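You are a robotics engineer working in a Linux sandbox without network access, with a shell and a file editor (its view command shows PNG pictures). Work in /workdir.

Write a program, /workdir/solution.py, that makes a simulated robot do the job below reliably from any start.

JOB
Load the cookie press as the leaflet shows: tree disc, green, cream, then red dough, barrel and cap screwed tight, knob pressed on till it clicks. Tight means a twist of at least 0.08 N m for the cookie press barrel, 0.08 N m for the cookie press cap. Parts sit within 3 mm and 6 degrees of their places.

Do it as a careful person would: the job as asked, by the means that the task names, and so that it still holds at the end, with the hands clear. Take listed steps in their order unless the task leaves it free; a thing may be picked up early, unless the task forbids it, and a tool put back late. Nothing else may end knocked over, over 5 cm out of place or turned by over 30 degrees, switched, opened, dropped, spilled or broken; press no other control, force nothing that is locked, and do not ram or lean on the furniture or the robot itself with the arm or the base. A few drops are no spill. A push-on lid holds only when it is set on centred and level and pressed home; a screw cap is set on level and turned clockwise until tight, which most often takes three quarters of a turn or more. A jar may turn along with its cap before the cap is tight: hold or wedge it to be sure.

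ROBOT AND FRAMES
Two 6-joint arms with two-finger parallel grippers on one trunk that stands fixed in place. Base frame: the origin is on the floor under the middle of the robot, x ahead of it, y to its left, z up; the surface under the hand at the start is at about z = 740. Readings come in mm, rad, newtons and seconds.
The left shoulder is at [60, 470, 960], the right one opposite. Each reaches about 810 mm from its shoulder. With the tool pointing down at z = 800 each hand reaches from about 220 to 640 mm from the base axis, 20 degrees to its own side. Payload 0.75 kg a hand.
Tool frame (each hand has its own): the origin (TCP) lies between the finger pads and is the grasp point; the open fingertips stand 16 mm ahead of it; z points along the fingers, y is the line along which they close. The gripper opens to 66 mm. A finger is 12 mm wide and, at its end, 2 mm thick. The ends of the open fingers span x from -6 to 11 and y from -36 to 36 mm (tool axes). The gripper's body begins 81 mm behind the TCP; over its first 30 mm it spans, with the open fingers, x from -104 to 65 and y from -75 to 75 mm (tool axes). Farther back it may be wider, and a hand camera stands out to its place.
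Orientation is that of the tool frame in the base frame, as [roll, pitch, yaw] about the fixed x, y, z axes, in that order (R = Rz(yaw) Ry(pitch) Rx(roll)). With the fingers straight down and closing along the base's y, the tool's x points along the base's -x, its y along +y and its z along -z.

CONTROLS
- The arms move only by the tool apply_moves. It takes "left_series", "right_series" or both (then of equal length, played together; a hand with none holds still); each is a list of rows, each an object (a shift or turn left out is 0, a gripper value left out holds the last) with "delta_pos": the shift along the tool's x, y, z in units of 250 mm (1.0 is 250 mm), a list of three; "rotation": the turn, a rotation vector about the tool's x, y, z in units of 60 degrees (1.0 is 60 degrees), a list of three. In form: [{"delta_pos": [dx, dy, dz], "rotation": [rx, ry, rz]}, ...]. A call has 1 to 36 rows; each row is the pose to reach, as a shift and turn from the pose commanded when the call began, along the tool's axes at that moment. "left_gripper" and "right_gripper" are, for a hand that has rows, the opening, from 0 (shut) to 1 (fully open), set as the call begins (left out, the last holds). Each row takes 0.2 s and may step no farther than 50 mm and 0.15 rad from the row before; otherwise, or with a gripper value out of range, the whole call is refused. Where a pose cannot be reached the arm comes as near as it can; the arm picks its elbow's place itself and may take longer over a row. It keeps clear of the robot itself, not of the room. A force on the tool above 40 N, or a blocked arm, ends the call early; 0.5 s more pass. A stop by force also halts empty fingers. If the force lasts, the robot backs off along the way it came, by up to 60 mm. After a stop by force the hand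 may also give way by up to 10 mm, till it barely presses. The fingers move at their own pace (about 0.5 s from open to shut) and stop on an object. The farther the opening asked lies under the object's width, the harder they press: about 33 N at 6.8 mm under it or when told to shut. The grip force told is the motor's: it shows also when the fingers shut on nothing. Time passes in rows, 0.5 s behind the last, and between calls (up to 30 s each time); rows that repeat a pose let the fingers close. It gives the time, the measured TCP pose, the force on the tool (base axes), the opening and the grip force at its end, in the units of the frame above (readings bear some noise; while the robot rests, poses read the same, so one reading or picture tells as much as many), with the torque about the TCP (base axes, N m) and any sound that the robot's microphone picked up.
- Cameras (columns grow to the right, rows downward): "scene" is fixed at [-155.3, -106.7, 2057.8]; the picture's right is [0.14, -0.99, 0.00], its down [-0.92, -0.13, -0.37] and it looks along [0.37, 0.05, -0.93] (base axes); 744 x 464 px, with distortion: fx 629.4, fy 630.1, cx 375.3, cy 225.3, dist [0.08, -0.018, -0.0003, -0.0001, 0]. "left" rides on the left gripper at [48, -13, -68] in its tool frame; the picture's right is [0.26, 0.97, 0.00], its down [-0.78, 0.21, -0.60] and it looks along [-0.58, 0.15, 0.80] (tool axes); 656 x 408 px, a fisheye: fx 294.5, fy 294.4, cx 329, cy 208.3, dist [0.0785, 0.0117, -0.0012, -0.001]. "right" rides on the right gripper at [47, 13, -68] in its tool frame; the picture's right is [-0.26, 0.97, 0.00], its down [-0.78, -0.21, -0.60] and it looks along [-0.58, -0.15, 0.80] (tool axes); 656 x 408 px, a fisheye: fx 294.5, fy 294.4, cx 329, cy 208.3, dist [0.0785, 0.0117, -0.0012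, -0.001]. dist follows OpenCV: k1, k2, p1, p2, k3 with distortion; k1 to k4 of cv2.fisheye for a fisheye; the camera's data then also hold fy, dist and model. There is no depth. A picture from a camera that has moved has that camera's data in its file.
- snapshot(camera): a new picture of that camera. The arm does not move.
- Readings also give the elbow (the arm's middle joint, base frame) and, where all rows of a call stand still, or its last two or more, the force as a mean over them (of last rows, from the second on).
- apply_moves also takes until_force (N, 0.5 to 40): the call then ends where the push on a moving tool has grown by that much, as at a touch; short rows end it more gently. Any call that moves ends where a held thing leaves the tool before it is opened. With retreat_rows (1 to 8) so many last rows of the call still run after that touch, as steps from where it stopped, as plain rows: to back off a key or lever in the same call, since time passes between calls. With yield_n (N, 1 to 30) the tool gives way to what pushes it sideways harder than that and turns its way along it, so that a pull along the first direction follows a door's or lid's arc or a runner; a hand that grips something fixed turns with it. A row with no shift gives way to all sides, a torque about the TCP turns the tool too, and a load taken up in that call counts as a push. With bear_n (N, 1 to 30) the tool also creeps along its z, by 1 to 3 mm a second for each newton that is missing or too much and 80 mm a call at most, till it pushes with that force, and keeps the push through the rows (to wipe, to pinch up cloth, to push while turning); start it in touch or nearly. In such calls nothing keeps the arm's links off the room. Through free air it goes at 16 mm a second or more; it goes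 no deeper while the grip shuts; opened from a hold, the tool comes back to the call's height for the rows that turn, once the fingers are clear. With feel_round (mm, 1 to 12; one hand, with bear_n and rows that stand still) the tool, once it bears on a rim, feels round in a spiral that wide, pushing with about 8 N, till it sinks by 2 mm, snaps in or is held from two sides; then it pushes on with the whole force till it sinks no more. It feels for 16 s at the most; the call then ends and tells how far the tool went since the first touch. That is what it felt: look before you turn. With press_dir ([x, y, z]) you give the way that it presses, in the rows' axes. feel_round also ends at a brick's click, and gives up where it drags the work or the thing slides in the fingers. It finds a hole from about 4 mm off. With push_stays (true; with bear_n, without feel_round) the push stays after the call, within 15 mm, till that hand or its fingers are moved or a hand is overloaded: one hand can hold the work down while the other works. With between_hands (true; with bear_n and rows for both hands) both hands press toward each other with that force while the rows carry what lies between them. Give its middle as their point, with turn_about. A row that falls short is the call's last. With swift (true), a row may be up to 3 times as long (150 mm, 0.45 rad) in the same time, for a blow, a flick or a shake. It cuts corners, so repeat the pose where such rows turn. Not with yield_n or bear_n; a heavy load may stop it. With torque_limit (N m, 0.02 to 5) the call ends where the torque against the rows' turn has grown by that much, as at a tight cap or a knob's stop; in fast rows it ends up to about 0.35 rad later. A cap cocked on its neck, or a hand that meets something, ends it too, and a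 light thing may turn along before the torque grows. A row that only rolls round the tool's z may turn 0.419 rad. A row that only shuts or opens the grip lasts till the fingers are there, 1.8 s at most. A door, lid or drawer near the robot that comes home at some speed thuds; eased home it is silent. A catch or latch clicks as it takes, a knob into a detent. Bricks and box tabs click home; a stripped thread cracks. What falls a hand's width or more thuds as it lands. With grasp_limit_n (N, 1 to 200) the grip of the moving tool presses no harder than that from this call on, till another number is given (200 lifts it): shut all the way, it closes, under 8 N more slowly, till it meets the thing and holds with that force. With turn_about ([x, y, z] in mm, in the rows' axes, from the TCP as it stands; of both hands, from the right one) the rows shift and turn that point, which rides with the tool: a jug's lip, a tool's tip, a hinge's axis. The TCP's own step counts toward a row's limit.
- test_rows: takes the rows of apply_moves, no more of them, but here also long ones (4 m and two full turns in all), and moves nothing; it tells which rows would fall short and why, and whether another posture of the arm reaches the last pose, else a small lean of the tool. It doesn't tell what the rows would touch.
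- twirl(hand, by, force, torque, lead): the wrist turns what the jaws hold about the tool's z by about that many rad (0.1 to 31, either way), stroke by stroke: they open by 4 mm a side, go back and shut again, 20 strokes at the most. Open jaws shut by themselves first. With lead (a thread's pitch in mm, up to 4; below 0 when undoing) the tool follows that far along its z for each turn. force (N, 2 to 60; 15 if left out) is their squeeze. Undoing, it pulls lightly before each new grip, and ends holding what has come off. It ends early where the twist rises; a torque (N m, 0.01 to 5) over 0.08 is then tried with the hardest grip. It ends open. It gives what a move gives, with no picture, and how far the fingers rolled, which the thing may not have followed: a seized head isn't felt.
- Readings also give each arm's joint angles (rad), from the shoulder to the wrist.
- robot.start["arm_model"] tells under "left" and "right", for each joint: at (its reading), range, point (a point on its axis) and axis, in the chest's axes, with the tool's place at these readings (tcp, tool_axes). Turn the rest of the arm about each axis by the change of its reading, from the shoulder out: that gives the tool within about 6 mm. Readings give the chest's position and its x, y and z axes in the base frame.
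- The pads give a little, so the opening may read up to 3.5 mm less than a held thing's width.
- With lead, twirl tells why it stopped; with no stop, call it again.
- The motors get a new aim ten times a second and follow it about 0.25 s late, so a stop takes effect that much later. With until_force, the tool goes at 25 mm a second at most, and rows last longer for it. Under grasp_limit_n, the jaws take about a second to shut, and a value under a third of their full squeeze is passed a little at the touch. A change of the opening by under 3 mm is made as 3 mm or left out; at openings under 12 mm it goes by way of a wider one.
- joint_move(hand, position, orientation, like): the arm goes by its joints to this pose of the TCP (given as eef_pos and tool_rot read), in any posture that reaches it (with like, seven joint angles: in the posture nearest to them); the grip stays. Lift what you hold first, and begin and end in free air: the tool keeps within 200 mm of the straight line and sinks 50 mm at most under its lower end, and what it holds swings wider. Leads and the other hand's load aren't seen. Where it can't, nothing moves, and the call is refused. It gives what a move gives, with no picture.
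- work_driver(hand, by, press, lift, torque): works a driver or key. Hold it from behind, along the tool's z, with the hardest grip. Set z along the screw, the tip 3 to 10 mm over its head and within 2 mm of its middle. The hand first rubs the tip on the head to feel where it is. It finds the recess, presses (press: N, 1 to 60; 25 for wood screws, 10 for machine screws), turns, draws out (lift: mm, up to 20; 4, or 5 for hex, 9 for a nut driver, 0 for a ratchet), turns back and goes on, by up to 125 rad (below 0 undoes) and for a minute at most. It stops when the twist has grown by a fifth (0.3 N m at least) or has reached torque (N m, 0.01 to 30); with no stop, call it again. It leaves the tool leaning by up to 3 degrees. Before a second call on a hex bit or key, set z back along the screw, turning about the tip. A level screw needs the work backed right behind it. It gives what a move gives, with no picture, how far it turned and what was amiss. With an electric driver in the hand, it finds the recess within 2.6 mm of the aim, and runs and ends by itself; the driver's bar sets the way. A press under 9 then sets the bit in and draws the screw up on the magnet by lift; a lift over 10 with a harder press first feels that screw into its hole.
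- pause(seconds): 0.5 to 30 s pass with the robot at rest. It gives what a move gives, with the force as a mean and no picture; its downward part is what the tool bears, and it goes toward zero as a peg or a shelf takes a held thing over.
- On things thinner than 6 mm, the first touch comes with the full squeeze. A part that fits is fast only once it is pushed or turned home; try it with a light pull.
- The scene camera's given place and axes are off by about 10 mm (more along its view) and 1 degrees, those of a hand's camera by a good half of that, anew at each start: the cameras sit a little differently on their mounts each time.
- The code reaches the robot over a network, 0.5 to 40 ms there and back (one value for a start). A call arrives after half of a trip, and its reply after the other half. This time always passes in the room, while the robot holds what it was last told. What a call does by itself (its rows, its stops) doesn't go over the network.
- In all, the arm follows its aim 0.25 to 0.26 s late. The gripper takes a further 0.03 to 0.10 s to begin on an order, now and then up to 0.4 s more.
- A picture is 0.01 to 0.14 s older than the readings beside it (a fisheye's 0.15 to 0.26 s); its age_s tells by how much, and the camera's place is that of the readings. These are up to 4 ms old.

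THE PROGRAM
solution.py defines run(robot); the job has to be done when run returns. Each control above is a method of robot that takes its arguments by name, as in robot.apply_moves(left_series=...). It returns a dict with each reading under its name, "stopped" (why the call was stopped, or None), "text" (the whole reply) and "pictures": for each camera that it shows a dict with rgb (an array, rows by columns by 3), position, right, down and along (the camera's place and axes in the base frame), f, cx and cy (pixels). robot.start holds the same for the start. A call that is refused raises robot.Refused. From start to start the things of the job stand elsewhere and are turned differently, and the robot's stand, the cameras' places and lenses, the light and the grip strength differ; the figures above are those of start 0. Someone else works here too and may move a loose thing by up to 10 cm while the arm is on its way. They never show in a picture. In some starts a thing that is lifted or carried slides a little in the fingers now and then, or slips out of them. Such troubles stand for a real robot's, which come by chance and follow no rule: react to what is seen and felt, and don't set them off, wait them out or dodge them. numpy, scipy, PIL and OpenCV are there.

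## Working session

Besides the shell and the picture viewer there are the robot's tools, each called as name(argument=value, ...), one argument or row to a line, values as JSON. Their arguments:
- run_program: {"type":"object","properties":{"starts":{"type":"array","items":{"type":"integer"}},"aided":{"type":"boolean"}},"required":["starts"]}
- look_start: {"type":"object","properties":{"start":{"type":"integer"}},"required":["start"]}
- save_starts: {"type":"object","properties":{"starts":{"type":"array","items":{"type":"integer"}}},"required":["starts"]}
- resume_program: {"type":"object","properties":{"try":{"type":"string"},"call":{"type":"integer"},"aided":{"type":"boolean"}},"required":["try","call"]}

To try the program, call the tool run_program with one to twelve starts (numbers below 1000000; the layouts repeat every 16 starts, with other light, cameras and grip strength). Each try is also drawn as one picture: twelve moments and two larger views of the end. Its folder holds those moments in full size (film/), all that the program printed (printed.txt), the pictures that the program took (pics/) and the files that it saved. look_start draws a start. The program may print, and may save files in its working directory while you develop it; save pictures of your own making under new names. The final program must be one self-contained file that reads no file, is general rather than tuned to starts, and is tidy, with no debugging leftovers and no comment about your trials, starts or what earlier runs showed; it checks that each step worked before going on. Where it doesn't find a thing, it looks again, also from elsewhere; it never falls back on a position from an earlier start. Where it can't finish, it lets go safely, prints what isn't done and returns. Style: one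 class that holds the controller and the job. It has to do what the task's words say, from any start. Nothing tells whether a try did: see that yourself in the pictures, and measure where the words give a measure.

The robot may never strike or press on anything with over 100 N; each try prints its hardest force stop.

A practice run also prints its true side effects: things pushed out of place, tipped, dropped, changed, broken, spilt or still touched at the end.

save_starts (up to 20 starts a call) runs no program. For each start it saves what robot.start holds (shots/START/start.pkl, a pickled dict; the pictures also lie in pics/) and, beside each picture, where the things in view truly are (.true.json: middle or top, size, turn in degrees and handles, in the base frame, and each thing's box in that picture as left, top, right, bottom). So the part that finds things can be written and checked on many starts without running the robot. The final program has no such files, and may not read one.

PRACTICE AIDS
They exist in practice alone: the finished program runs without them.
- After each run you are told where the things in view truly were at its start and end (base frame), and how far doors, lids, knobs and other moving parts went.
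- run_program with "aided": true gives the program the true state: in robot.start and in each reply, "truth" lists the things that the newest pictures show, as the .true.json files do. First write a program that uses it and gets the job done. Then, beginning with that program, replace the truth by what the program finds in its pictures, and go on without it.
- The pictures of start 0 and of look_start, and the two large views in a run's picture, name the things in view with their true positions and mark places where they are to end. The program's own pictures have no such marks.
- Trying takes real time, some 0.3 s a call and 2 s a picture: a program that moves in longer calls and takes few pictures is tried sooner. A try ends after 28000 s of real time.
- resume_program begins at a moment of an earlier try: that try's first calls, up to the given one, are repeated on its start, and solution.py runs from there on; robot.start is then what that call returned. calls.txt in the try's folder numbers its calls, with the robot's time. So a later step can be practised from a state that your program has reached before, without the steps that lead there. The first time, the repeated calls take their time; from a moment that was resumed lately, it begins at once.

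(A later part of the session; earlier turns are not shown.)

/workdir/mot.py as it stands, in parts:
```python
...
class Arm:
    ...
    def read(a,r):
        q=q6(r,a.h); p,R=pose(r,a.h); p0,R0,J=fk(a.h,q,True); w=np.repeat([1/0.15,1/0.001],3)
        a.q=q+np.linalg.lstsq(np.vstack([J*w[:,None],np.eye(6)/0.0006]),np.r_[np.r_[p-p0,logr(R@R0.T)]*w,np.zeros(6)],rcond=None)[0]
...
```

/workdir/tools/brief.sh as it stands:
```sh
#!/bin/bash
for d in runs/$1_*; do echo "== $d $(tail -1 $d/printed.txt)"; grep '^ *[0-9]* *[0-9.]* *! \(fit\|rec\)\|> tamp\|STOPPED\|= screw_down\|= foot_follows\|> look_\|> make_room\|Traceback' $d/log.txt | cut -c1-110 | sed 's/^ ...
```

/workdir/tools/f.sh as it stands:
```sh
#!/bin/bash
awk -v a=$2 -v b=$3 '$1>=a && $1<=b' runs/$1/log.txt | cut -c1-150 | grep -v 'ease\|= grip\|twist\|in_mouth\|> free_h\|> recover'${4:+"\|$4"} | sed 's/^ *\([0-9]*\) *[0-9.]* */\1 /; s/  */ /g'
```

run_program(
  starts=[106,109,110,111,112,113,114,115,116,117,118,119],
  aided=true,
)

```text
start 106: the program ran to its end; ended at 1223 s after 647 calls; force stops 0; side effects: none; picture: runs/050_start106/film.png
truly, at the start (base frame, mm): cookie press foot middle [589.0, 210.0, 764.0], turned -155.0 degrees; tree disc middle [421.0, 383.0, 761.0], turned -48.0 degrees; chilled green dough middle [398.0, -252.0, 764.0], turned 13.0 degrees; chilled cream dough middle [339.0, -22.0, 764.0], turned -166.0 degrees; chilled red dough middle [455.0, -87.0, 764.0], turned 76.0 degrees; cookie press plunger middle [631.0, 67.0, 800.0], turned -158.0 degrees; cookie press barrel middle [639.0, 445.0, 772.0], turned 148.0 degrees; cookie press cap middle [559.0, -181.0, 763.0], turned -123.0 degrees; cookie press knob middle [573.0, 430.0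, 764.0], turned 177.0 degrees; flower disc middle [423.0, 298.0, 761.0], turned -48.0 degrees; blue work board middle [498.0, 140.0, 750.0], turned -88.0 degrees; star disc middle [418.0, 468.0, 761.0], turned -48.0 degrees
truly, at the end (base frame, mm): cookie press foot middle [379.0, -202.0, 764.0], turned 42.0 degrees; chilled green dough middle [379.0, -201.0, 778.0], turned -78.0 degrees; chilled cream dough middle [380.0, -201.0, 806.0], turned 180.0 degrees; chilled red dough middle [380.0, -203.0, 834.0], turned 179.0 degrees; cookie press plunger middle [379.0, -203.0, 898.0], turned 59.0 degrees; cookie press barrel middle [379.0, -202.0, 827.0], turned -155.0 degrees; cookie press cap middle [379.0, -202.0, 890.0], turned -102.0 degrees; cookie press knob middle [379.0, -203.0, 950.0], turned -62.0 degrees; star disc middle [418.0, 468.0, 761.0], turned -48.0 degrees; flower disc middle [423.0, 298.0, 761.0], turned -48.0 degrees
The cookie press is loaded.
1222.6 real 1449

start 109: the program ran to its end; ended at 1164 s after 619 calls; force stops 0; side effects: none; picture: runs/050_start109/film.png
truly, at the start (base frame, mm): cookie press foot middle [362.0, 20.0, 764.0], turned 38.0 degrees; tree disc middle [328.0, 298.0, 761.0], turned -49.0 degrees; chilled green dough middle [267.0, -125.0, 764.0], turned 118.0 degrees; chilled cream dough middle [321.0, -330.0, 764.0], turned -13.0 degrees; chilled red dough middle [402.0, -355.0, 760.0], turned -40.0 degrees; cookie press plunger middle [466.0, 212.0, 800.0], turned 23.0 degrees; cookie press barrel middle [550.0, 98.0, 772.0], turned -24.0 degrees; cookie press cap middle [468.0, -252.0, 763.0], turned -83.0 degrees; cookie press knob middle [522.0, 378.0, 764.0], turned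 144.0 degrees; blue work board middle [402.0, 55.0, 750.0], turned -89.0 degrees; flower disc middle [329.0, 213.0, 761.0], turned -49.0 degrees; cookie press leaflet middle [736.0, 10.0, 873.0], turned -82.0 degrees; star disc middle [326.0, 383.0, 761.0], turned -49.0 degrees
truly, at the end (base frame, mm): cookie press foot middle [396.0, -129.0, 764.0], turned -29.0 degrees; chilled green dough middle [397.0, -128.0, 778.0], turned -17.0 degrees; chilled cream dough middle [397.0, -128.0, 806.0], turned -78.0 degrees; chilled red dough middle [397.0, -130.0, 834.0], turned -25.0 degrees; cookie press plunger middle [396.0, -129.0, 898.0], turned -49.0 degrees; cookie press barrel middle [396.0, -129.0, 827.0], turned -130.0 degrees; cookie press cap middle [396.0, -129.0, 890.0], turned -154.0 degrees; cookie press knob middle [396.0, -129.0, 950.0], turned 121.0 degrees; star disc middle [326.0, 383.0, 761.0], turned -49.0 degrees; flower disc middle [329.0, 213.0, 761.0], turned -49.0 degrees
The cookie press is loaded.
1164.2 real 1405

start 110: the program ran to its end; ended at 1029 s after 552 calls; force stops 0; side effects: none; picture: runs/050_start110/film.png
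truly, at the start (base frame, mm): cookie press foot middle [401.0, -5.0, 764.0], turned 116.0 degrees; tree disc middle [381.0, 239.0, 761.0], turned -50.0 degrees; chilled green dough middle [479.0, -221.0, 764.0], turned -7.0 degrees; chilled cream dough middle [417.0, -180.0, 764.0], turned 37.0 degrees; chilled red dough middle [276.0, -167.0, 760.0], turned -117.0 degrees; cookie press plunger middle [602.0, 4.0, 800.0], turned 103.0 degrees; cookie press barrel middle [547.0, 242.0, 772.0], turned -136.0 degrees; cookie press cap middle [576.0, -315.0, 763.0], turned 51.0 degrees; cookie press knob middle [578.0, 332.0, 764.0], turned -71.0 degrees; flower disc middle [381.0, 154.0, 761.0], turned -50.0 degrees; blue work board middle [452.0, -6.0, 750.0], turned -90.0 degrees; star disc middle [381.0, 324.0, 761.0], turned -50.0 degrees
truly, at the end (base frame, mm): cookie press foot middle [322.0, -59.0, 764.0], turned 111.0 degrees; chilled green dough middle [323.0, -59.0, 778.0], turned 143.0 degrees; chilled cream dough middle [323.0, -58.0, 806.0], turned -43.0 degrees; chilled red dough middle [323.0, -60.0, 834.0], turned 178.0 degrees; cookie press plunger middle [322.0, -59.0, 898.0], turned 101.0 degrees; cookie press barrel middle [322.0, -59.0, 827.0], turned 22.0 degrees; cookie press cap middle [322.0, -59.0, 890.0], turned 97.0 degrees; cookie press knob middle [322.0, -59.0, 950.0], turned -14.0 degrees; star disc middle [381.0, 324.0, 761.0], turned -50.0 degrees; flower disc middle [381.0, 154.0, 761.0], turned -50.0 degrees
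The cookie press is loaded.
1028.8 real 1264

start 111: the program ran to its end; ended at 1216 s after 638 calls; force stops 0; side effects: none; picture: runs/050_start111/film.png
truly, at the start (base frame, mm): cookie press foot middle [394.0, 41.0, 764.0], turned 158.0 degrees; tree disc middle [335.0, 295.0, 761.0], turned -50.0 degrees; chilled green dough middle [283.0, 82.0, 764.0], turned 51.0 degrees; chilled cream dough middle [376.0, -65.0, 764.0], turned 6.0 degrees; chilled red dough middle [210.0, -141.0, 758.0], turned 89.0 degrees; cookie press plunger middle [517.0, 85.0, 800.0], turned -68.0 degrees; cookie press barrel middle [525.0, 206.0, 772.0], turned -156.0 degrees; cookie press cap middle [490.0, -67.0, 763.0], turned 89.0 degrees; cookie press knob middle [535.0, 360.0, 764.0], turned -174.0 degrees; blue work board middle [405.0, 50.0, 750.0], turned -90.0 degrees; star disc middle [335.0, 380.0, 761.0], turned -50.0 degrees; flower disc middle [335.0, 210.0, 761.0], turned -50.0 degrees; cookie press leaflet middle [719.0, 78.0, 873.0], turned -85.0 degrees
truly, at the end (base frame, mm): cookie press foot middle [340.0, -218.0, 764.0], turned -129.0 degrees; chilled green dough middle [340.0, -219.0, 778.0], turned -107.0 degrees; chilled cream dough middle [340.0, -216.0, 806.0], turned -115.0 degrees; chilled red dough middle [341.0, -219.0, 834.0], turned 13.0 degrees; cookie press plunger middle [340.0, -218.0, 898.0], turned 153.0 degrees; cookie press barrel middle [340.0, -218.0, 827.0], turned -117.0 degrees; cookie press cap middle [340.0, -218.0, 890.0], turned -33.0 degrees; cookie press knob middle [340.0, -218.0, 950.0], turned -158.0 degrees; star disc middle [335.0, 380.0, 761.0], turned -50.0 degrees; flower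 disc middle [335.0, 210.0, 761.0], turned -50.0 degrees
The cookie press is loaded.
1216.3 real 1446

start 112: the program ran to its end; ended at 1136 s after 612 calls; force stops 0; side effects: none; picture: runs/050_start112/film.png
truly, at the start (base frame, mm): cookie press foot middle [456.0, 66.0, 764.0], turned 44.0 degrees; tree disc middle [284.0, 237.0, 761.0], turned -50.0 degrees; chilled green dough middle [286.0, -287.0, 764.0], turned 69.0 degrees; chilled cream dough middle [223.0, -379.0, 764.0], turned 76.0 degrees; chilled red dough middle [367.0, -135.0, 764.0], turned -33.0 degrees; cookie press plunger middle [502.0, -222.0, 800.0], turned -163.0 degrees; cookie press barrel middle [499.0, 208.0, 772.0], turned 123.0 degrees; cookie press cap middle [447.0, -356.0, 763.0], turned 107.0 degrees; cookie press knob middle [405.0, 321.0, 764.0], turned -21.0 degrees; blue work board middle [356.0, -7.0, 750.0], turned -90.0 degrees; flower disc middle [285.0, 152.0, 761.0], turned -50.0 degrees; star disc middle [283.0, 322.0, 761.0], turned -50.0 degrees; cookie press leaflet middle [685.0, 18.0, 873.0], turned -89.0 degrees
truly, at the end (base frame, mm): cookie press foot middle [295.0, -43.0, 764.0], turned -107.0 degrees; chilled green dough middle [295.0, -43.0, 778.0], turned -127.0 degrees; chilled cream dough middle [294.0, -43.0, 806.0], turned -14.0 degrees; chilled red dough middle [294.0, -43.0, 834.0], turned -118.0 degrees; cookie press plunger middle [295.0, -44.0, 898.0], turned 130.0 degrees; cookie press barrel middle [295.0, -43.0, 827.0], turned 46.0 degrees; cookie press cap middle [295.0, -43.0, 890.0], turned 41.0 degrees; cookie press knob middle [295.0, -44.0, 950.0], turned 161.0 degrees; star disc middle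 [283.0, 322.0, 761.0], turned -50.0 degrees
The cookie press is loaded.
1136.1 real 1499

start 113: the program ran to its end; ended at 995 s after 535 calls; force stops 0; side effects: none; picture: runs/050_start113/film.png
truly, at the start (base frame, mm): cookie press foot middle [541.0, -127.0, 764.0], turned -162.0 degrees; tree disc middle [385.0, 145.0, 761.0], turned -50.0 degrees; chilled green dough middle [489.0, -477.0, 764.0], turned 46.0 degrees; chilled cream dough middle [448.0, -218.0, 764.0], turned 7.0 degrees; chilled red dough middle [362.0, -213.0, 764.0], turned -130.0 degrees; cookie press plunger middle [511.0, -226.0, 800.0], turned 125.0 degrees; cookie press barrel middle [579.0, 38.0, 772.0], turned -143.0 degrees; cookie press cap middle [552.0, -341.0, 763.0], turned 77.0 degrees; cookie press knob middle [577.0, 189.0, 764.0], turned 23.0 degrees; flower disc middle [385.0, 60.0, 761.0], turned -50.0 degrees; star disc middle [385.0, 230.0, 761.0], turned -50.0 degrees; blue work board middle [455.0, -100.0, 750.0], turned -90.0 degrees
truly, at the end (base frame, mm): cookie press foot middle [333.0, -108.0, 764.0], turned 103.0 degrees; chilled green dough middle [334.0, -106.0, 778.0], turned -15.0 degrees; chilled cream dough middle [334.0, -106.0, 806.0], turned 3.0 degrees; chilled red dough middle [334.0, -109.0, 834.0], turned -120.0 degrees; cookie press plunger middle [333.0, -107.0, 898.0], turned 66.0 degrees; cookie press barrel middle [333.0, -108.0, 827.0], turned -119.0 degrees; cookie press cap middle [333.0, -108.0, 890.0], turned -115.0 degrees; cookie press knob middle [333.0, -108.0, 950.0], turned -176.0 degrees; star disc middle [385.0, 230.0, 761.0], turned -50.0 degrees
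The cookie press is loaded.
995.5 real 1256

start 114: the program ran to its end; ended at 978 s after 535 calls; force stops 0; side effects: none; picture: runs/050_start114/film.png
truly, at the start (base frame, mm): cookie press foot middle [488.0, 27.0, 764.0], turned -141.0 degrees; tree disc middle [330.0, 312.0, 761.0], turned -50.0 degrees; chilled green dough middle [430.0, -345.0, 760.0], turned -175.0 degrees; chilled cream dough middle [433.0, -201.0, 764.0], turned -13.0 degrees; chilled red dough middle [239.0, -252.0, 764.0], turned -160.0 degrees; cookie press plunger middle [513.0, 231.0, 800.0], turned -108.0 degrees; cookie press barrel middle [534.0, 161.0, 772.0], turned -122.0 degrees; cookie press cap middle [540.0, -262.0, 763.0], turned -151.0 degrees; cookie press knob middle [402.0, 398.0, 764.0], turned 15.0 degrees; flower disc middle [330.0, 227.0, 761.0], turned -50.0 degrees; blue work board middle [400.0, 67.0, 750.0], turned -90.0 degrees; star disc middle [330.0, 397.0, 761.0], turned -50.0 degrees; cookie press leaflet middle [738.0, 69.0, 873.0], turned -79.0 degrees
truly, at the end (base frame, mm): cookie press foot middle [283.0, -89.0, 764.0], turned -148.0 degrees; chilled green dough middle [284.0, -88.0, 778.0], turned -125.0 degrees; chilled cream dough middle [284.0, -88.0, 806.0], turned -65.0 degrees; chilled red dough middle [285.0, -89.0, 834.0], turned 151.0 degrees; cookie press plunger middle [283.0, -89.0, 898.0], turned -81.0 degrees; cookie press barrel middle [283.0, -89.0, 827.0], turned 47.0 degrees; cookie press cap middle [283.0, -89.0, 890.0], turned -87.0 degrees; cookie press knob middle [283.0, -89.0, 950.0], turned -116.0 degrees; star disc middle [330.0, 397.0, 761.0], turned -50.0 degrees; flower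 disc middle [330.0, 227.0, 761.0], turned -50.0 degrees
The cookie press is loaded.
978.2 real 1257

start 115: the program ran to its end; ended at 990 s after 524 calls; force stops 0; side effects: none; picture: runs/050_start115/film.png
truly, at the start (base frame, mm): cookie press foot middle [359.0, 119.0, 764.0], turned 10.0 degrees; tree disc middle [385.0, 345.0, 761.0], turned -50.0 degrees; chilled green dough middle [550.0, -268.0, 764.0], turned -81.0 degrees; chilled cream dough middle [439.0, -207.0, 764.0], turned 99.0 degrees; chilled red dough middle [419.0, -46.0, 764.0], turned -64.0 degrees; cookie press plunger middle [573.0, 20.0, 800.0], turned -17.0 degrees; cookie press barrel middle [599.0, 142.0, 772.0], turned -145.0 degrees; cookie press cap middle [575.0, -50.0, 763.0], turned -90.0 degrees; cookie press knob middle [556.0, 465.0, 764.0], turned 106.0 degrees; flower disc middle [385.0, 260.0, 761.0], turned -50.0 degrees; blue work board middle [455.0, 100.0, 750.0], turned -90.0 degrees; star disc middle [385.0, 430.0, 761.0], turned -50.0 degrees
truly, at the end (base frame, mm): cookie press foot middle [335.0, -182.0, 764.0], turned 77.0 degrees; chilled green dough middle [336.0, -180.0, 778.0], turned 110.0 degrees; chilled cream dough middle [337.0, -183.0, 806.0], turned 53.0 degrees; chilled red dough middle [335.0, -183.0, 834.0], turned 53.0 degrees; cookie press plunger middle [335.0, -182.0, 898.0], turned -56.0 degrees; cookie press barrel middle [335.0, -182.0, 827.0], turned 156.0 degrees; cookie press cap middle [335.0, -182.0, 890.0], turned -88.0 degrees; cookie press knob middle [335.0, -182.0, 950.0], turned 60.0 degrees; star disc middle [385.0, 430.0, 761.0], turned -50.0 degrees; flower disc middle [385.0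, 260.0, 761.0], turned -50.0 degrees
The cookie press is loaded.
990.4 real 1345

start 116: the program ran to its end; ended at 909 s after 506 calls; force stops 0; side effects: none; picture: runs/050_start116/film.png
truly, at the start (base frame, mm): cookie press foot middle [427.0, -113.0, 764.0], turned -41.0 degrees; tree disc middle [384.0, 161.0, 761.0], turned -51.0 degrees; chilled green dough middle [305.0, -103.0, 764.0], turned -150.0 degrees; chilled cream dough middle [442.0, -358.0, 764.0], turned 119.0 degrees; chilled red dough middle [460.0, -294.0, 764.0], turned 37.0 degrees; cookie press plunger middle [532.0, -282.0, 800.0], turned -106.0 degrees; cookie press barrel middle [507.0, 120.0, 772.0], turned -95.0 degrees; cookie press cap middle [575.0, -126.0, 763.0], turned -81.0 degrees; cookie press knob middle [544.0, 256.0, 764.0], turned -41.0 degrees; flower disc middle [383.0, 76.0, 761.0], turned -51.0 degrees; star disc middle [385.0, 246.0, 761.0], turned -51.0 degrees; blue work board middle [451.0, -84.0, 750.0], turned -91.0 degrees; cookie press leaflet middle [748.0, -147.0, 873.0], turned -93.0 degrees
truly, at the end (base frame, mm): cookie press foot middle [331.0, -239.0, 764.0], turned -173.0 degrees; tree disc middle [331.0, -239.0, 762.0], turned 74.0 degrees; chilled green dough middle [331.0, -238.0, 778.0], turned 139.0 degrees; chilled cream dough middle [330.0, -239.0, 806.0], turned -55.0 degrees; chilled red dough middle [332.0, -239.0, 834.0], turned -17.0 degrees; cookie press plunger middle [332.0, -239.0, 898.0], turned -175.0 degrees; cookie press barrel middle [331.0, -239.0, 827.0], turned -131.0 degrees; cookie press cap middle [331.0, -239.0, 890.0], turned 178.0 degrees; cookie press knob middle [332.0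, -239.0, 950.0], turned -65.0 degrees; star disc middle [385.0, 246.0, 761.0], turned -51.0 degrees
The cookie press is loaded.
909.4 real 1195

start 117: the program ran to its end; ended at 1177 s after 637 calls; force stops 0; side effects: none; picture: runs/050_start117/film.png
truly, at the start (base frame, mm): cookie press foot middle [575.0, 32.0, 764.0], turned -140.0 degrees; tree disc middle [432.0, 208.0, 761.0], turned -52.0 degrees; chilled green dough middle [378.0, -116.0, 764.0], turned 22.0 degrees; chilled cream dough middle [447.0, -387.0, 764.0], turned 101.0 degrees; chilled red dough middle [509.0, -166.0, 764.0], turned -62.0 degrees; cookie press plunger middle [613.0, -213.0, 800.0], turned -110.0 degrees; cookie press barrel middle [576.0, 136.0, 772.0], turned -136.0 degrees; cookie press cap middle [570.0, -290.0, 763.0], turned 92.0 degrees; cookie press knob middle [565.0, 298.0, 764.0], turned -178.0 degrees; flower disc middle [430.0, 123.0, 761.0], turned -52.0 degrees; star disc middle [435.0, 293.0, 761.0], turned -52.0 degrees; blue work board middle [496.0, -39.0, 750.0], turned -92.0 degrees
truly, at the end (base frame, mm): cookie press foot middle [370.0, -211.0, 764.0], turned -30.0 degrees; chilled green dough middle [369.0, -211.0, 778.0], turned 138.0 degrees; chilled cream dough middle [370.0, -211.0, 806.0], turned -25.0 degrees; chilled red dough middle [371.0, -213.0, 834.0], turned -41.0 degrees; cookie press plunger middle [370.0, -212.0, 898.0], turned -9.0 degrees; cookie press barrel middle [370.0, -211.0, 827.0], turned 36.0 degrees; cookie press cap middle [370.0, -211.0, 890.0], turned -155.0 degrees; cookie press knob middle [370.0, -212.0, 950.0], turned 107.0 degrees; star disc middle [434.0, 293.0, 761.0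], turned -52.0 degrees
The cookie press is loaded.
1177.1 real 1514

start 118: the program ran to its end; ended at 1500 s after 776 calls; force stops 0; side effects: none; picture: runs/050_start118/film.png
truly, at the start (base frame, mm): cookie press foot middle [556.0, -15.0, 764.0], turned -56.0 degrees; tree disc middle [481.0, 259.0, 761.0], turned -50.0 degrees; chilled green dough middle [396.0, -372.0, 764.0], turned 73.0 degrees; chilled cream dough middle [577.0, -272.0, 764.0], turned -4.0 degrees; chilled red dough middle [452.0, -105.0, 764.0], turned 127.0 degrees; cookie press plunger middle [611.0, -185.0, 800.0], turned 151.0 degrees; cookie press barrel middle [668.0, 265.0, 772.0], turned -1.0 degrees; cookie press cap middle [608.0, -340.0, 763.0], turned -86.0 degrees; cookie press knob middle [625.0, 350.0, 764.0], turned 96.0 degrees; flower disc middle [480.0, 174.0, 761.0], turned -50.0 degrees; blue work board middle [549.0, 14.0, 750.0], turned -90.0 degrees; star disc middle [481.0, 344.0, 761.0], turned -50.0 degrees
truly, at the end (base frame, mm): cookie press foot middle [428.0, -175.0, 764.0], turned 66.0 degrees; chilled green dough middle [426.0, -176.0, 778.0], turned -42.0 degrees; chilled cream dough middle [428.0, -174.0, 806.0], turned 118.0 degrees; chilled red dough middle [428.0, -176.0, 834.0], turned 141.0 degrees; cookie press plunger middle [428.0, -176.0, 898.0], turned 115.0 degrees; cookie press barrel middle [428.0, -175.0, 827.0], turned -116.0 degrees; cookie press cap middle [428.0, -176.0, 890.0], turned 47.0 degrees; cookie press knob middle [428.0, -176.0, 950.0], turned -157.0 degrees; star disc middle [481.0, 344.0, 761.0], turned -50.0 degrees
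The cookie press is loaded.
1499.8 real 1781

start 119: the program ran to its end; ended at 1597 s after 806 calls; force stops 2, the hardest at 40 N; side effects: none; picture: runs/050_start119/film.png
truly, at the start (base frame, mm): cookie press foot middle [343.0, -5.0, 764.0], turned -112.0 degrees; tree disc middle [335.0, 224.0, 761.0], turned -50.0 degrees; chilled green dough middle [386.0, -258.0, 764.0], turned 16.0 degrees; chilled cream dough middle [252.0, -285.0, 764.0], turned 116.0 degrees; chilled red dough middle [326.0, -360.0, 764.0], turned 61.0 degrees; cookie press plunger middle [473.0, -334.0, 800.0], turned 105.0 degrees; cookie press barrel middle [547.0, 265.0, 772.0], turned 58.0 degrees; cookie press cap middle [488.0, -262.0, 763.0], turned -153.0 degrees; cookie press knob middle [497.0, 357.0, 764.0], turned -38.0 degrees; flower disc middle [335.0, 139.0, 761.0], turned -50.0 degrees; blue work board middle [405.0, -20.0, 750.0], turned -90.0 degrees; star disc middle [335.0, 309.0, 761.0], turned -50.0 degrees
truly, at the end (base frame, mm): cookie press foot middle [312.0, -85.0, 764.0], turned 155.0 degrees; chilled green dough middle [313.0, -86.0, 778.0], turned 165.0 degrees; chilled cream dough middle [312.0, -84.0, 806.0], turned 97.0 degrees; chilled red dough middle [313.0, -86.0, 834.0], turned -77.0 degrees; cookie press plunger middle [312.0, -86.0, 898.0], turned 47.0 degrees; cookie press barrel middle [312.0, -85.0, 827.0], turned -171.0 degrees; cookie press cap middle [312.0, -85.0, 890.0], turned 157.0 degrees; cookie press knob middle [312.0, -86.0, 950.0], turned 78.0 degrees; star disc middle [335.0, 309.0, 761.0], turned -50.0 degrees; flower disc middle [335.0, 139.0, 761.0], turned -50.0 degrees
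The cookie press is loaded.
1596.6 real 1764
```

```bash
cd /workdir; tools/brief.sh 050 | sed 's/= screw_down  -> True/sd/g; s/= foot_follows  -> /ff/g'
```

```text
== runs/050_start106 1222.6 real 1449
167 sd|171 ffFalse 26 402 296|286 sd|294 ffTrue 1266 1336 1273|568 sd|

== runs/050_start109 1164.2 real 1405
154 sd|158 ffFalse 57 482 553|279 sd|287 ffTrue 1101 1155 1185|536 sd|

== runs/050_start110 1028.8 real 1264
191 sd|199 ffTrue 1206 1256 1290|230 ! fit_dough green Lost('the green is not where it was')|231 > look_for green|471 sd|

== runs/050_start111 1216.3 real 1446
127 ! fit_barrel barrel ('the barrel has slid in the fingers')|136 > look_round|250 sd|258 ffTrue 967 1038 1235|559 sd|

== runs/050_start112 1136.1 real 1499
165 sd|169 ffFalse 38 445 473|281 sd|289 ffTrue 973 982 1026|320 ! fit_dough green Lost('the green is not where it was')|321 > look_for green|531 sd|

== runs/050_start113 995.5 real 1256
213 sd|221 ffTrue 1159 1188 1178|280 ! fit_dough cream Lost('the cream is not where it was')|281 > look_for cream|458 sd|

== runs/050_start114 978.2 real 1257
201 sd|209 ffTrue 1299 1324 1306|449 sd|

== runs/050_start115 990.4 real 1345
170 sd|178 ffTrue 1168 1240 1309|447 sd|

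== runs/050_start116 909.4 real 1195
191 sd|199 ffTrue 1180 1283 1188|428 sd|

== runs/050_start117 1177.1 real 1514
197 sd|198 (left hand): the held thing left the tool|200 ! fit_barrel barrel ('the barrel has slipped from the hand')|203 > look_round|273 sd|281 ffTrue 1043 1111 1123|412 > tamp right 139.00|554 sd|

== runs/050_start118 1499.8 real 1781
62 > look_round|225 (left hand): the held thing left the tool|227 ! fit_barrel barrel ('the barrel has slipped from the hand')|230 > look_for barrel|282 sd|286 ffFalse 52 396 266|345 (left hand): the held thing left the tool|347 ! fit_barrel barrel ('the barrel has slipped from the hand')|350 > look_for barrel|433 sd|441 ffTrue 1193 1241 1202|697 sd|

== runs/050_start119 1596.6 real 1764
148 sd|152 ffFalse 64 443 547|196 (left hand): the force on the tool passed its limit at 40 N (the rea|198 ! fit_barrel barrel ('stopped in row 6 (left hand): the force on the tool passed its limit|204 (left hand): the force on the tool passed its limit at 40 N (the r|206 ! recover stopped in row 6 (left hand): the force on the tool passed its limit at 40 N (the readi|216 > look_round|380 ! fit_barrel barrel ("the barrel doesn't go in")|389 > look_round|501 sd|509 ffTrue 1132 1277 1186|727 sd|
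```

```bash
cd /workdir; awk '$1>=168 && $1<=216' runs/050_start119/log.txt | cut -c1-170 | sed 's/^ *\([0-9]*\) *[0-9.]* */\1 /; s/  */ /g' | grep -v 'in_mouth'; tools/f.sh 050_start119 300 381 | head -50; grep -m1 '= locate' runs/050_start118/log.txt | tail -c 100;  grep -m2 '= locate' runs/050_start118/log.txt | tail -1| tail -c 100
```

```text
168 = refit barrel [v47] -> [467.1 188.4 874.6] t180.0 m0.34 
169 ease [ 0.4 -2.1 -0.4]
170 = refit barrel [v48] 4.00 -> [465.7 186.6 875.4] t180.0 m0.43 
171 ease [-0.2 -0.5 0.1]
173 = grip left 0 200 w 44.5 z 829.5
175 > put left hop(left g13 lean-110 -> [508.6 230.4 772.7] t90.0)
177 ease [ 0.1 1.8 -0.3]
178 truth in hand [12.3 -1.3 14.3] tilt 90 w 44.5
178 = gauge left [v49] [-43.3 0.1 -10.2] lean-110.6 mid [15.2 -0. 11.8] m0.68
179 ease [ 0.3 -0.6 4.9]
182 = grip left 66 w 65.5 z 781.4
183 = plan barrel False -> hop(left g47 lean60 -> [464.8 216.2 750. ] t0.0) 
183 > pick barrel hop(left g47 lean60 -> [464.8 216.2 750. ] t0.0)
185 TRUTH barrel [466. 191. 792.] -> [467. 190. 773.] tilt 90 (v50)
185 = refit barrel [v50] -> [510.9 231.9 780.1] t91.5 m0.42 
186 ease [-1.5 1.9 0.4]
187 = refit barrel [v51] 4.00 -> [512.8 233.8 779.7] t90.5 m0.56 
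188 ease [-1.1 -0.7 -0.9]
190 = grip left 0 200 w 44.2 z 785.7
192 > put left hop(left g47 lean60 -> [464.8 216.2 750. ] t0.0)
194 ease [ 2.2 -2.1 11.9]
195 truth in hand [44.2 -1.3 34.6] tilt 3 w 44.0
195 = gauge left [v52] [67.4 0.5 48. ] lean59.5 mid [13.6 0.2 16.2] m0.37
196 STOPPED stopped in row 6 (left hand): the force on the tool passed its limit at 40 N (the readings are from after the stop); the commanded pose is now th
198 ! put left hop(left g47 lean60 -> [464.8 216.2 750. ] t0.0) Trouble('stopped in row 6 (left hand): the force on the tool passed its limit at 40 N (the read
198 ! fit_barrel barrel Trouble('stopped in row 6 (left hand): the force on the tool passed its limit at 40 N (the readings are from after the s
198 > recover stopped in row 6 (left hand): the force on the tool passed its limit at 40 N (the readings are from after the stop); the commanded pose is now the 
198 > free_hands 
199 = plan barrel -> hop(left g47 lean60 -> [435.3 246.7 750. ] t0.0) 
199 > put left hop(left g47 lean60 -> [435.3 246.7 750. ] t0.0)
202 ease [ 2.3 -1.4 7. ]
203 truth in hand [34.3 1.1 33.6] tilt 3 w 44.0
203 = gauge left [v53] [69.5 0.3 54.3] lean55.7 mid [17.9 0. 19. ] m0.33
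204 STOPPED stopped in row 6 (left hand): the force on the tool passed its limit at 40 N (the readings are from after the stop); the commanded pose is now 
206 ! put left hop(left g47 lean60 -> [435.3 246.7 750. ] t0.0) Trouble('stopped in row 6 (left hand): the force on the tool passed its limit at 40 N (the re
206 ! free_hands Trouble('stopped in row 6 (left hand): the force on the tool passed its limit at 40 N (the readings are from after the s
206 ! recover stopped in row 6 (left hand): the force on the tool passed its limit at 40 N (the readings are from after the stop); the commanded pose is now the 
206 > recover stopped in row 6 (left hand): the force on the tool passed its limit at 40 N (the readings are from after the stop); the commanded pose is now the 
206 > free_hands 
207 = plan barrel -> hop(left g47 lean60 -> [435.3 246.7 750. ] t0.0) 
207 > put left hop(left g47 lean60 -> [435.3 246.7 750. ] t0.0)
210 ease [-1.3 -3.7 -2.7]
211 truth in hand [30.5 -1.6 30.3] tilt 2 w 44.2
211 = gauge left [v54] [70.7 0.3 57.3] lean55.6 mid [19.2 -0.2 22. ] m0.26
212 ease [ 2.8 -5.1 14.9]
215 = grip left 66 w 66.1 z 851.5
216 > look_round 
303 = sink left 772.21 0.00 -> 4.60 
304 = sink left 773.31 0.00 -> 3.50 
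305 = sink left 790.21 0.00 -> -10.31 
311 = sink left 772.21 0.00 -> 4.72 
312 = sink left 773.43 0.00 -> 3.22 
313 = sink left 790.21 0.00 -> -12.50 
325 = sink left 772.21 0.00 -> 4.58 
326 = sink left 773.29 0.00 -> 3.44 
327 = sink left 790.21 0.00 -> -12.97 
336 = sink left 772.21 0.00 -> 4.43 
337 = sink left 773.14 0.00 -> 3.40 
338 = sink left 790.21 0.00 -> -12.51 
342 = sink left 772.21 0.00 -> 4.36 
343 = sink left 773.07 0.00 -> 3.42 
344 = sink left 790.21 0.00 -> -11.91 
356 = sink left 772.21 0.00 -> 7.51 
357 = sink left 790.21 0.00 -> -8.66 
365 = sink left 772.21 0.00 -> 4.29 
366 = sink left 773.00 0.00 -> 3.50 
367 = sink left 790.21 0.00 -> -11.80 
378 = sink left 772.21 0.00 -> 4.39 
379 = sink left 773.11 0.00 -> 3.49 
380 = sink left 790.21 0.00 -> -11.53 
380 ! enter left [348.1 2.5 778.2] . Trouble("the barrel doesn't go in")
380 ! fit_barrel barrel Trouble("the barrel doesn't go in")
381 = plan barrel -> hop(left g0 lean0 -> [435.3 246.7 750. ] t0.0) 
381 > put left hop(left g0 lean0 -> [435.3 246.7 750. ] t0.0)
('dough', (-0.11, -0.02, 5.2)), 'barrel': ('barrel', (-0.15, 0.14, 4.82))} [v0,v1,v2,v3] -> [star] 
 103  269.8      = locate [disc,flower,star,green] [v24,v25,v26,v27] -> [star] 
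```

```bash
cd /workdir; tools/f.sh 050_start117 196 206; tools/f.sh 050_start117 246 275;  tools/f.sh 050_start117 398 432
```

```text
197 = screw_down -> True 
197 > foot_follows left
198 STOPPED stopped in row 14 (left hand): the held thing left the tool; the commanded pose is now the measured one
200 ! foot_follows left Trouble('the barrel has slipped from the hand')
200 ! fit_barrel barrel Trouble('the barrel has slipped from the hand')
203 > look_round 
205 TRUTH foot [379. 51. 764.] -> [381. 62. 764.] tilt 0 (v43)
205 TRUTH disc [379. 51. 762.] -> [382. 61. 762.] tilt 0 (v43)
205 TRUTH barrel [383. 30. 872.] -> [381. 62. 827.] tilt 0 (v43)
251 = refit foot [v61,v62,v63] 14.00 -> [381.9 65.4 750.9] t0.4 m0.51 
251 = at_seat barrel -> [380.7 67.5 762.4] t0.4 m0.46 rise -2.5
251 = seated barrel -> True 
251 = at_seat barrel -> [380.7 67.5 762.4] t0.4 m0.46 rise -2.5
256 > screw_down left
257 = bear left 12 z 762.2 F [-3.0, 3.6, 13.6]
268 = bear left 12 z 760.6 F [8.2, -8.4, 17.3]
273 = screw_down -> True 
273 > foot_follows left
275 TRUTH foot [381. 62. 764.] -> [384. 72. 797.] tilt 1 (v64)
275 TRUTH disc [382. 61. 762.] -> [385. 72. 795.] tilt 1 (v64)
275 truth in hand [-3.1 -0.7 59.7] tilt 1 w 44.2
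398 truth in hand [ 0.3 -1.4 23.6] tilt 0 w 32.0
400 truth in hand [ 0.6 -1.6 23.4] tilt 0 w 32.0
400 = gauge right [v91,v92] [-2. 0.3 39.9] lean-0.1 mid [-2. 0.3 25.9] m0.36
400 = refit foot [v92] 10.00 -> [ 375.3 -212.3 752.3] t0.6 m0.56 
400 = present -> . 
400 > enter right [ 374. -212.9 890.8] .
402 = sink right 884.79 0.00 -> 1.30 
406 > inspect right 98.00
408 TRUTH red [ 389. -212. 931.] -> [ 373. -214. 893.] tilt 29 (v93)
412 = seated red -> False 
412 > tamp right 139.00
430 > inspect right 98.00
432 TRUTH red [ 373. -214. 893.] -> [ 373. -213. 834.] tilt 0 (v96)
```

```bash
cd /workdir; cat > /tmp/t32.py <<'E'
import glob,re
for d in sorted(glob.glob('/workdir/runs/0[45][059]_start*'))[8:]:
    L=open(d+'/log.txt').read().splitlines(); out=[]; on=False
    for l in L:
        if '> enter left' in l: out.append('\n   m%s:'%re.search(r'([\d.]+)\]',l).group(1)); on=True
        elif on and '= sink' in l:
            v=float(l.split('->')[-1]) if '->' in l else 0
            if v>-3: out.append('%.1f'%v)
        elif on and '= bear left' in l: out.append('z'+re.search(r'z ([\d.]+)',l).group(1))
        elif on and '= foot_follows' in l: out.append(l.split('->')[1].split()[0]); on=False
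    print(d[-8:],' '.join(out).replace('\n',' |'))
E
python3 /tmp/t32.py; tools/f.sh 050_start119 270 303
```

```text
_start65  |   m778.9: 5.7 1.2 z770.9 z769.8 z766.2 z761.9 True
_start67  |   m779.3: 3.7 3.6 3.5 z776.1 z774.3 z770.5 z766.3 True
_start70  |   m778.2: -0.7 z763.2 z762.0 False  |   m778.3: 1.3 z765.7 z764.4 False  |   m778.1: 4.9 1.4 z770.7 z768.1 z763.9 z761.0 True
270 = refit barrel [v77] 4.00 -> [435.5 243.5 750.8] t0.3 m0.51 
275 > present left [348.1 2.5 778.2]
277 truth in hand [-1.4 -0.3 55.1] tilt 1 w 44.5
279 truth in hand [-1.5 -0.1 55.6] tilt 1 w 44.5
279 = gauge left [v78,v79] [ 0.6 -0.3 118.8] lean-0.5 mid [ 1.1 -0.2 56.3] m0.46
279 = refit foot [v79] 10.00 -> [348.6 3.1 751.5] t0.1 m0.66 
279 = present -> . 
279 > enter left [348.1 2.5 778.2] .
284 = sink left 772.21 0.00 -> 4.91 
285 = sink left 773.63 0.00 -> 3.20 
286 = sink left 790.21 0.00 -> -11.27 
294 = sink left 772.21 0.00 -> 4.65 
295 = sink left 773.36 0.00 -> 3.42 
296 = sink left 790.21 0.00 -> -12.40 
303 = sink left 772.21 0.00 -> 4.60 Traceback (most recent call last):
  File "/tmp/t32.py", line 5, in <module>
    if '> enter left' in l: out.append('\n   m%s:'%re.search(r'([\d.]+)\]',l).group(1)); on=True
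                                                   ^^^^^^^^^^^^^^^^^^^^^^^^^^^^^^^^
AttributeError: 'NoneType' object has no attribute 'group'
```

```bash
cd /workdir; sed -i 's/(\[\\d.\]+)\\\]/([\\d.]+) *\\]/; s/0\[45\]\[059\]_start\*.))\[8:\]/0[45][09]_start*'"'"'))[8:]/' /tmp/t32.py; python3 /tmp/t32.py
```

```text
start100  |   m777.9: 1.1 z770.9 z769.4 z766.4 z762.3 True
start101  |   m777.3: -0.7 z766.6 z764.9 z762.7 z760.7 True
start102  |   m778.4: 5.5 0.9 z766.7 z767.1 False  |   m778.1: 0.7 z768.1 z766.3 z761.4 z756.7 True
start103  |   m777.3: 3.8 -2.9 z765.2 z766.2 False  |   m777.7: 0.3 z768.8 z768.4 z765.1 z760.0 True
start104  |   m777.3: 2.9 z765.0 z765.1 False  |   m777.4: -0.0 z771.1 z770.7 z767.7 z763.6 True
start105  |   m776.7: 3.1 z764.4 z765.0 False  |   m776.9: 1.3 z766.3 z766.4 z762.1 z758.1 True
start106 
start107  |   m778.2: -2.0 z768.9 z768.0 z765.2 z760.6 True
start108  |   m778.8: 2.0 z766.7 z766.4 False  |   m778.7: 7.9 1.9 z769.5 z768.5 z765.9 z763.5 True
_start97  |   m778.3: -0.1 z771.4 z769.6 z765.0 z760.3 True
_start98  |   m777.5: 0.9 z771.2 z769.5 z766.6 z762.6 True
_start99  |   m778.5: 0.2 z771.7 z770.2 z766.0 z761.7 True
start106  |   m776.8: 2.2 z764.7 z764.6 False  |   m777.4: 1.7 z767.5 z765.7 z762.6 z759.2 True
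start109  |   m778.5: 0.2 z766.6 z768.9 False  |   m778.3: 2.1 z769.9 z768.4 z765.5 z760.5 True
start110  |   m778.4: -0.2 z771.4 z771.4 z768.3 z766.9 True
start111  |   m778.7: 2.5 z774.9 z767.9 z765.7 z764.2 True
start112  |   m778.: 0.8 z765.9 z765.4 False  |   m778.2: 0.8 z771.1 z769.4 z767.7 z766.3 True
start113  |   m779.: 0.3 z771.8 z769.7 z764.2 z759.6 True
start114  |   m777.4: 3.4 z771.7 z770.2 z766.4 z762.6 True
start115  |   m778.4: 0.2 z771.4 z769.2 z765.5 z761.2 True
start116  |   m778.1: 1.9 z767.8 z766.6 z762.5 z758.4 True
start117  |   m778.: 8.0 4.2 0.2 z772.0 z770.5 z767.0 z765.4 z762.2 z760.6 True
start118  |   m778.1: 1.0 z766.6 z766.6 False  |   m778.2: 2.3 z767.9 z766.6 z763.6 z759.9 True
start119  |   m778.4: -0.5 z764.4 z764.7 False  |   m778.2: 4.9 3.2 4.7 3.4 4.6 3.5 4.7 3.2 4.6 3.4 4.4 3.4 4.4 3.4 7.5 4.3 3.5 4.4 3.5  |   m778.4: 0.1 z768.1 z766.8 z763.2 z760.1 True
```

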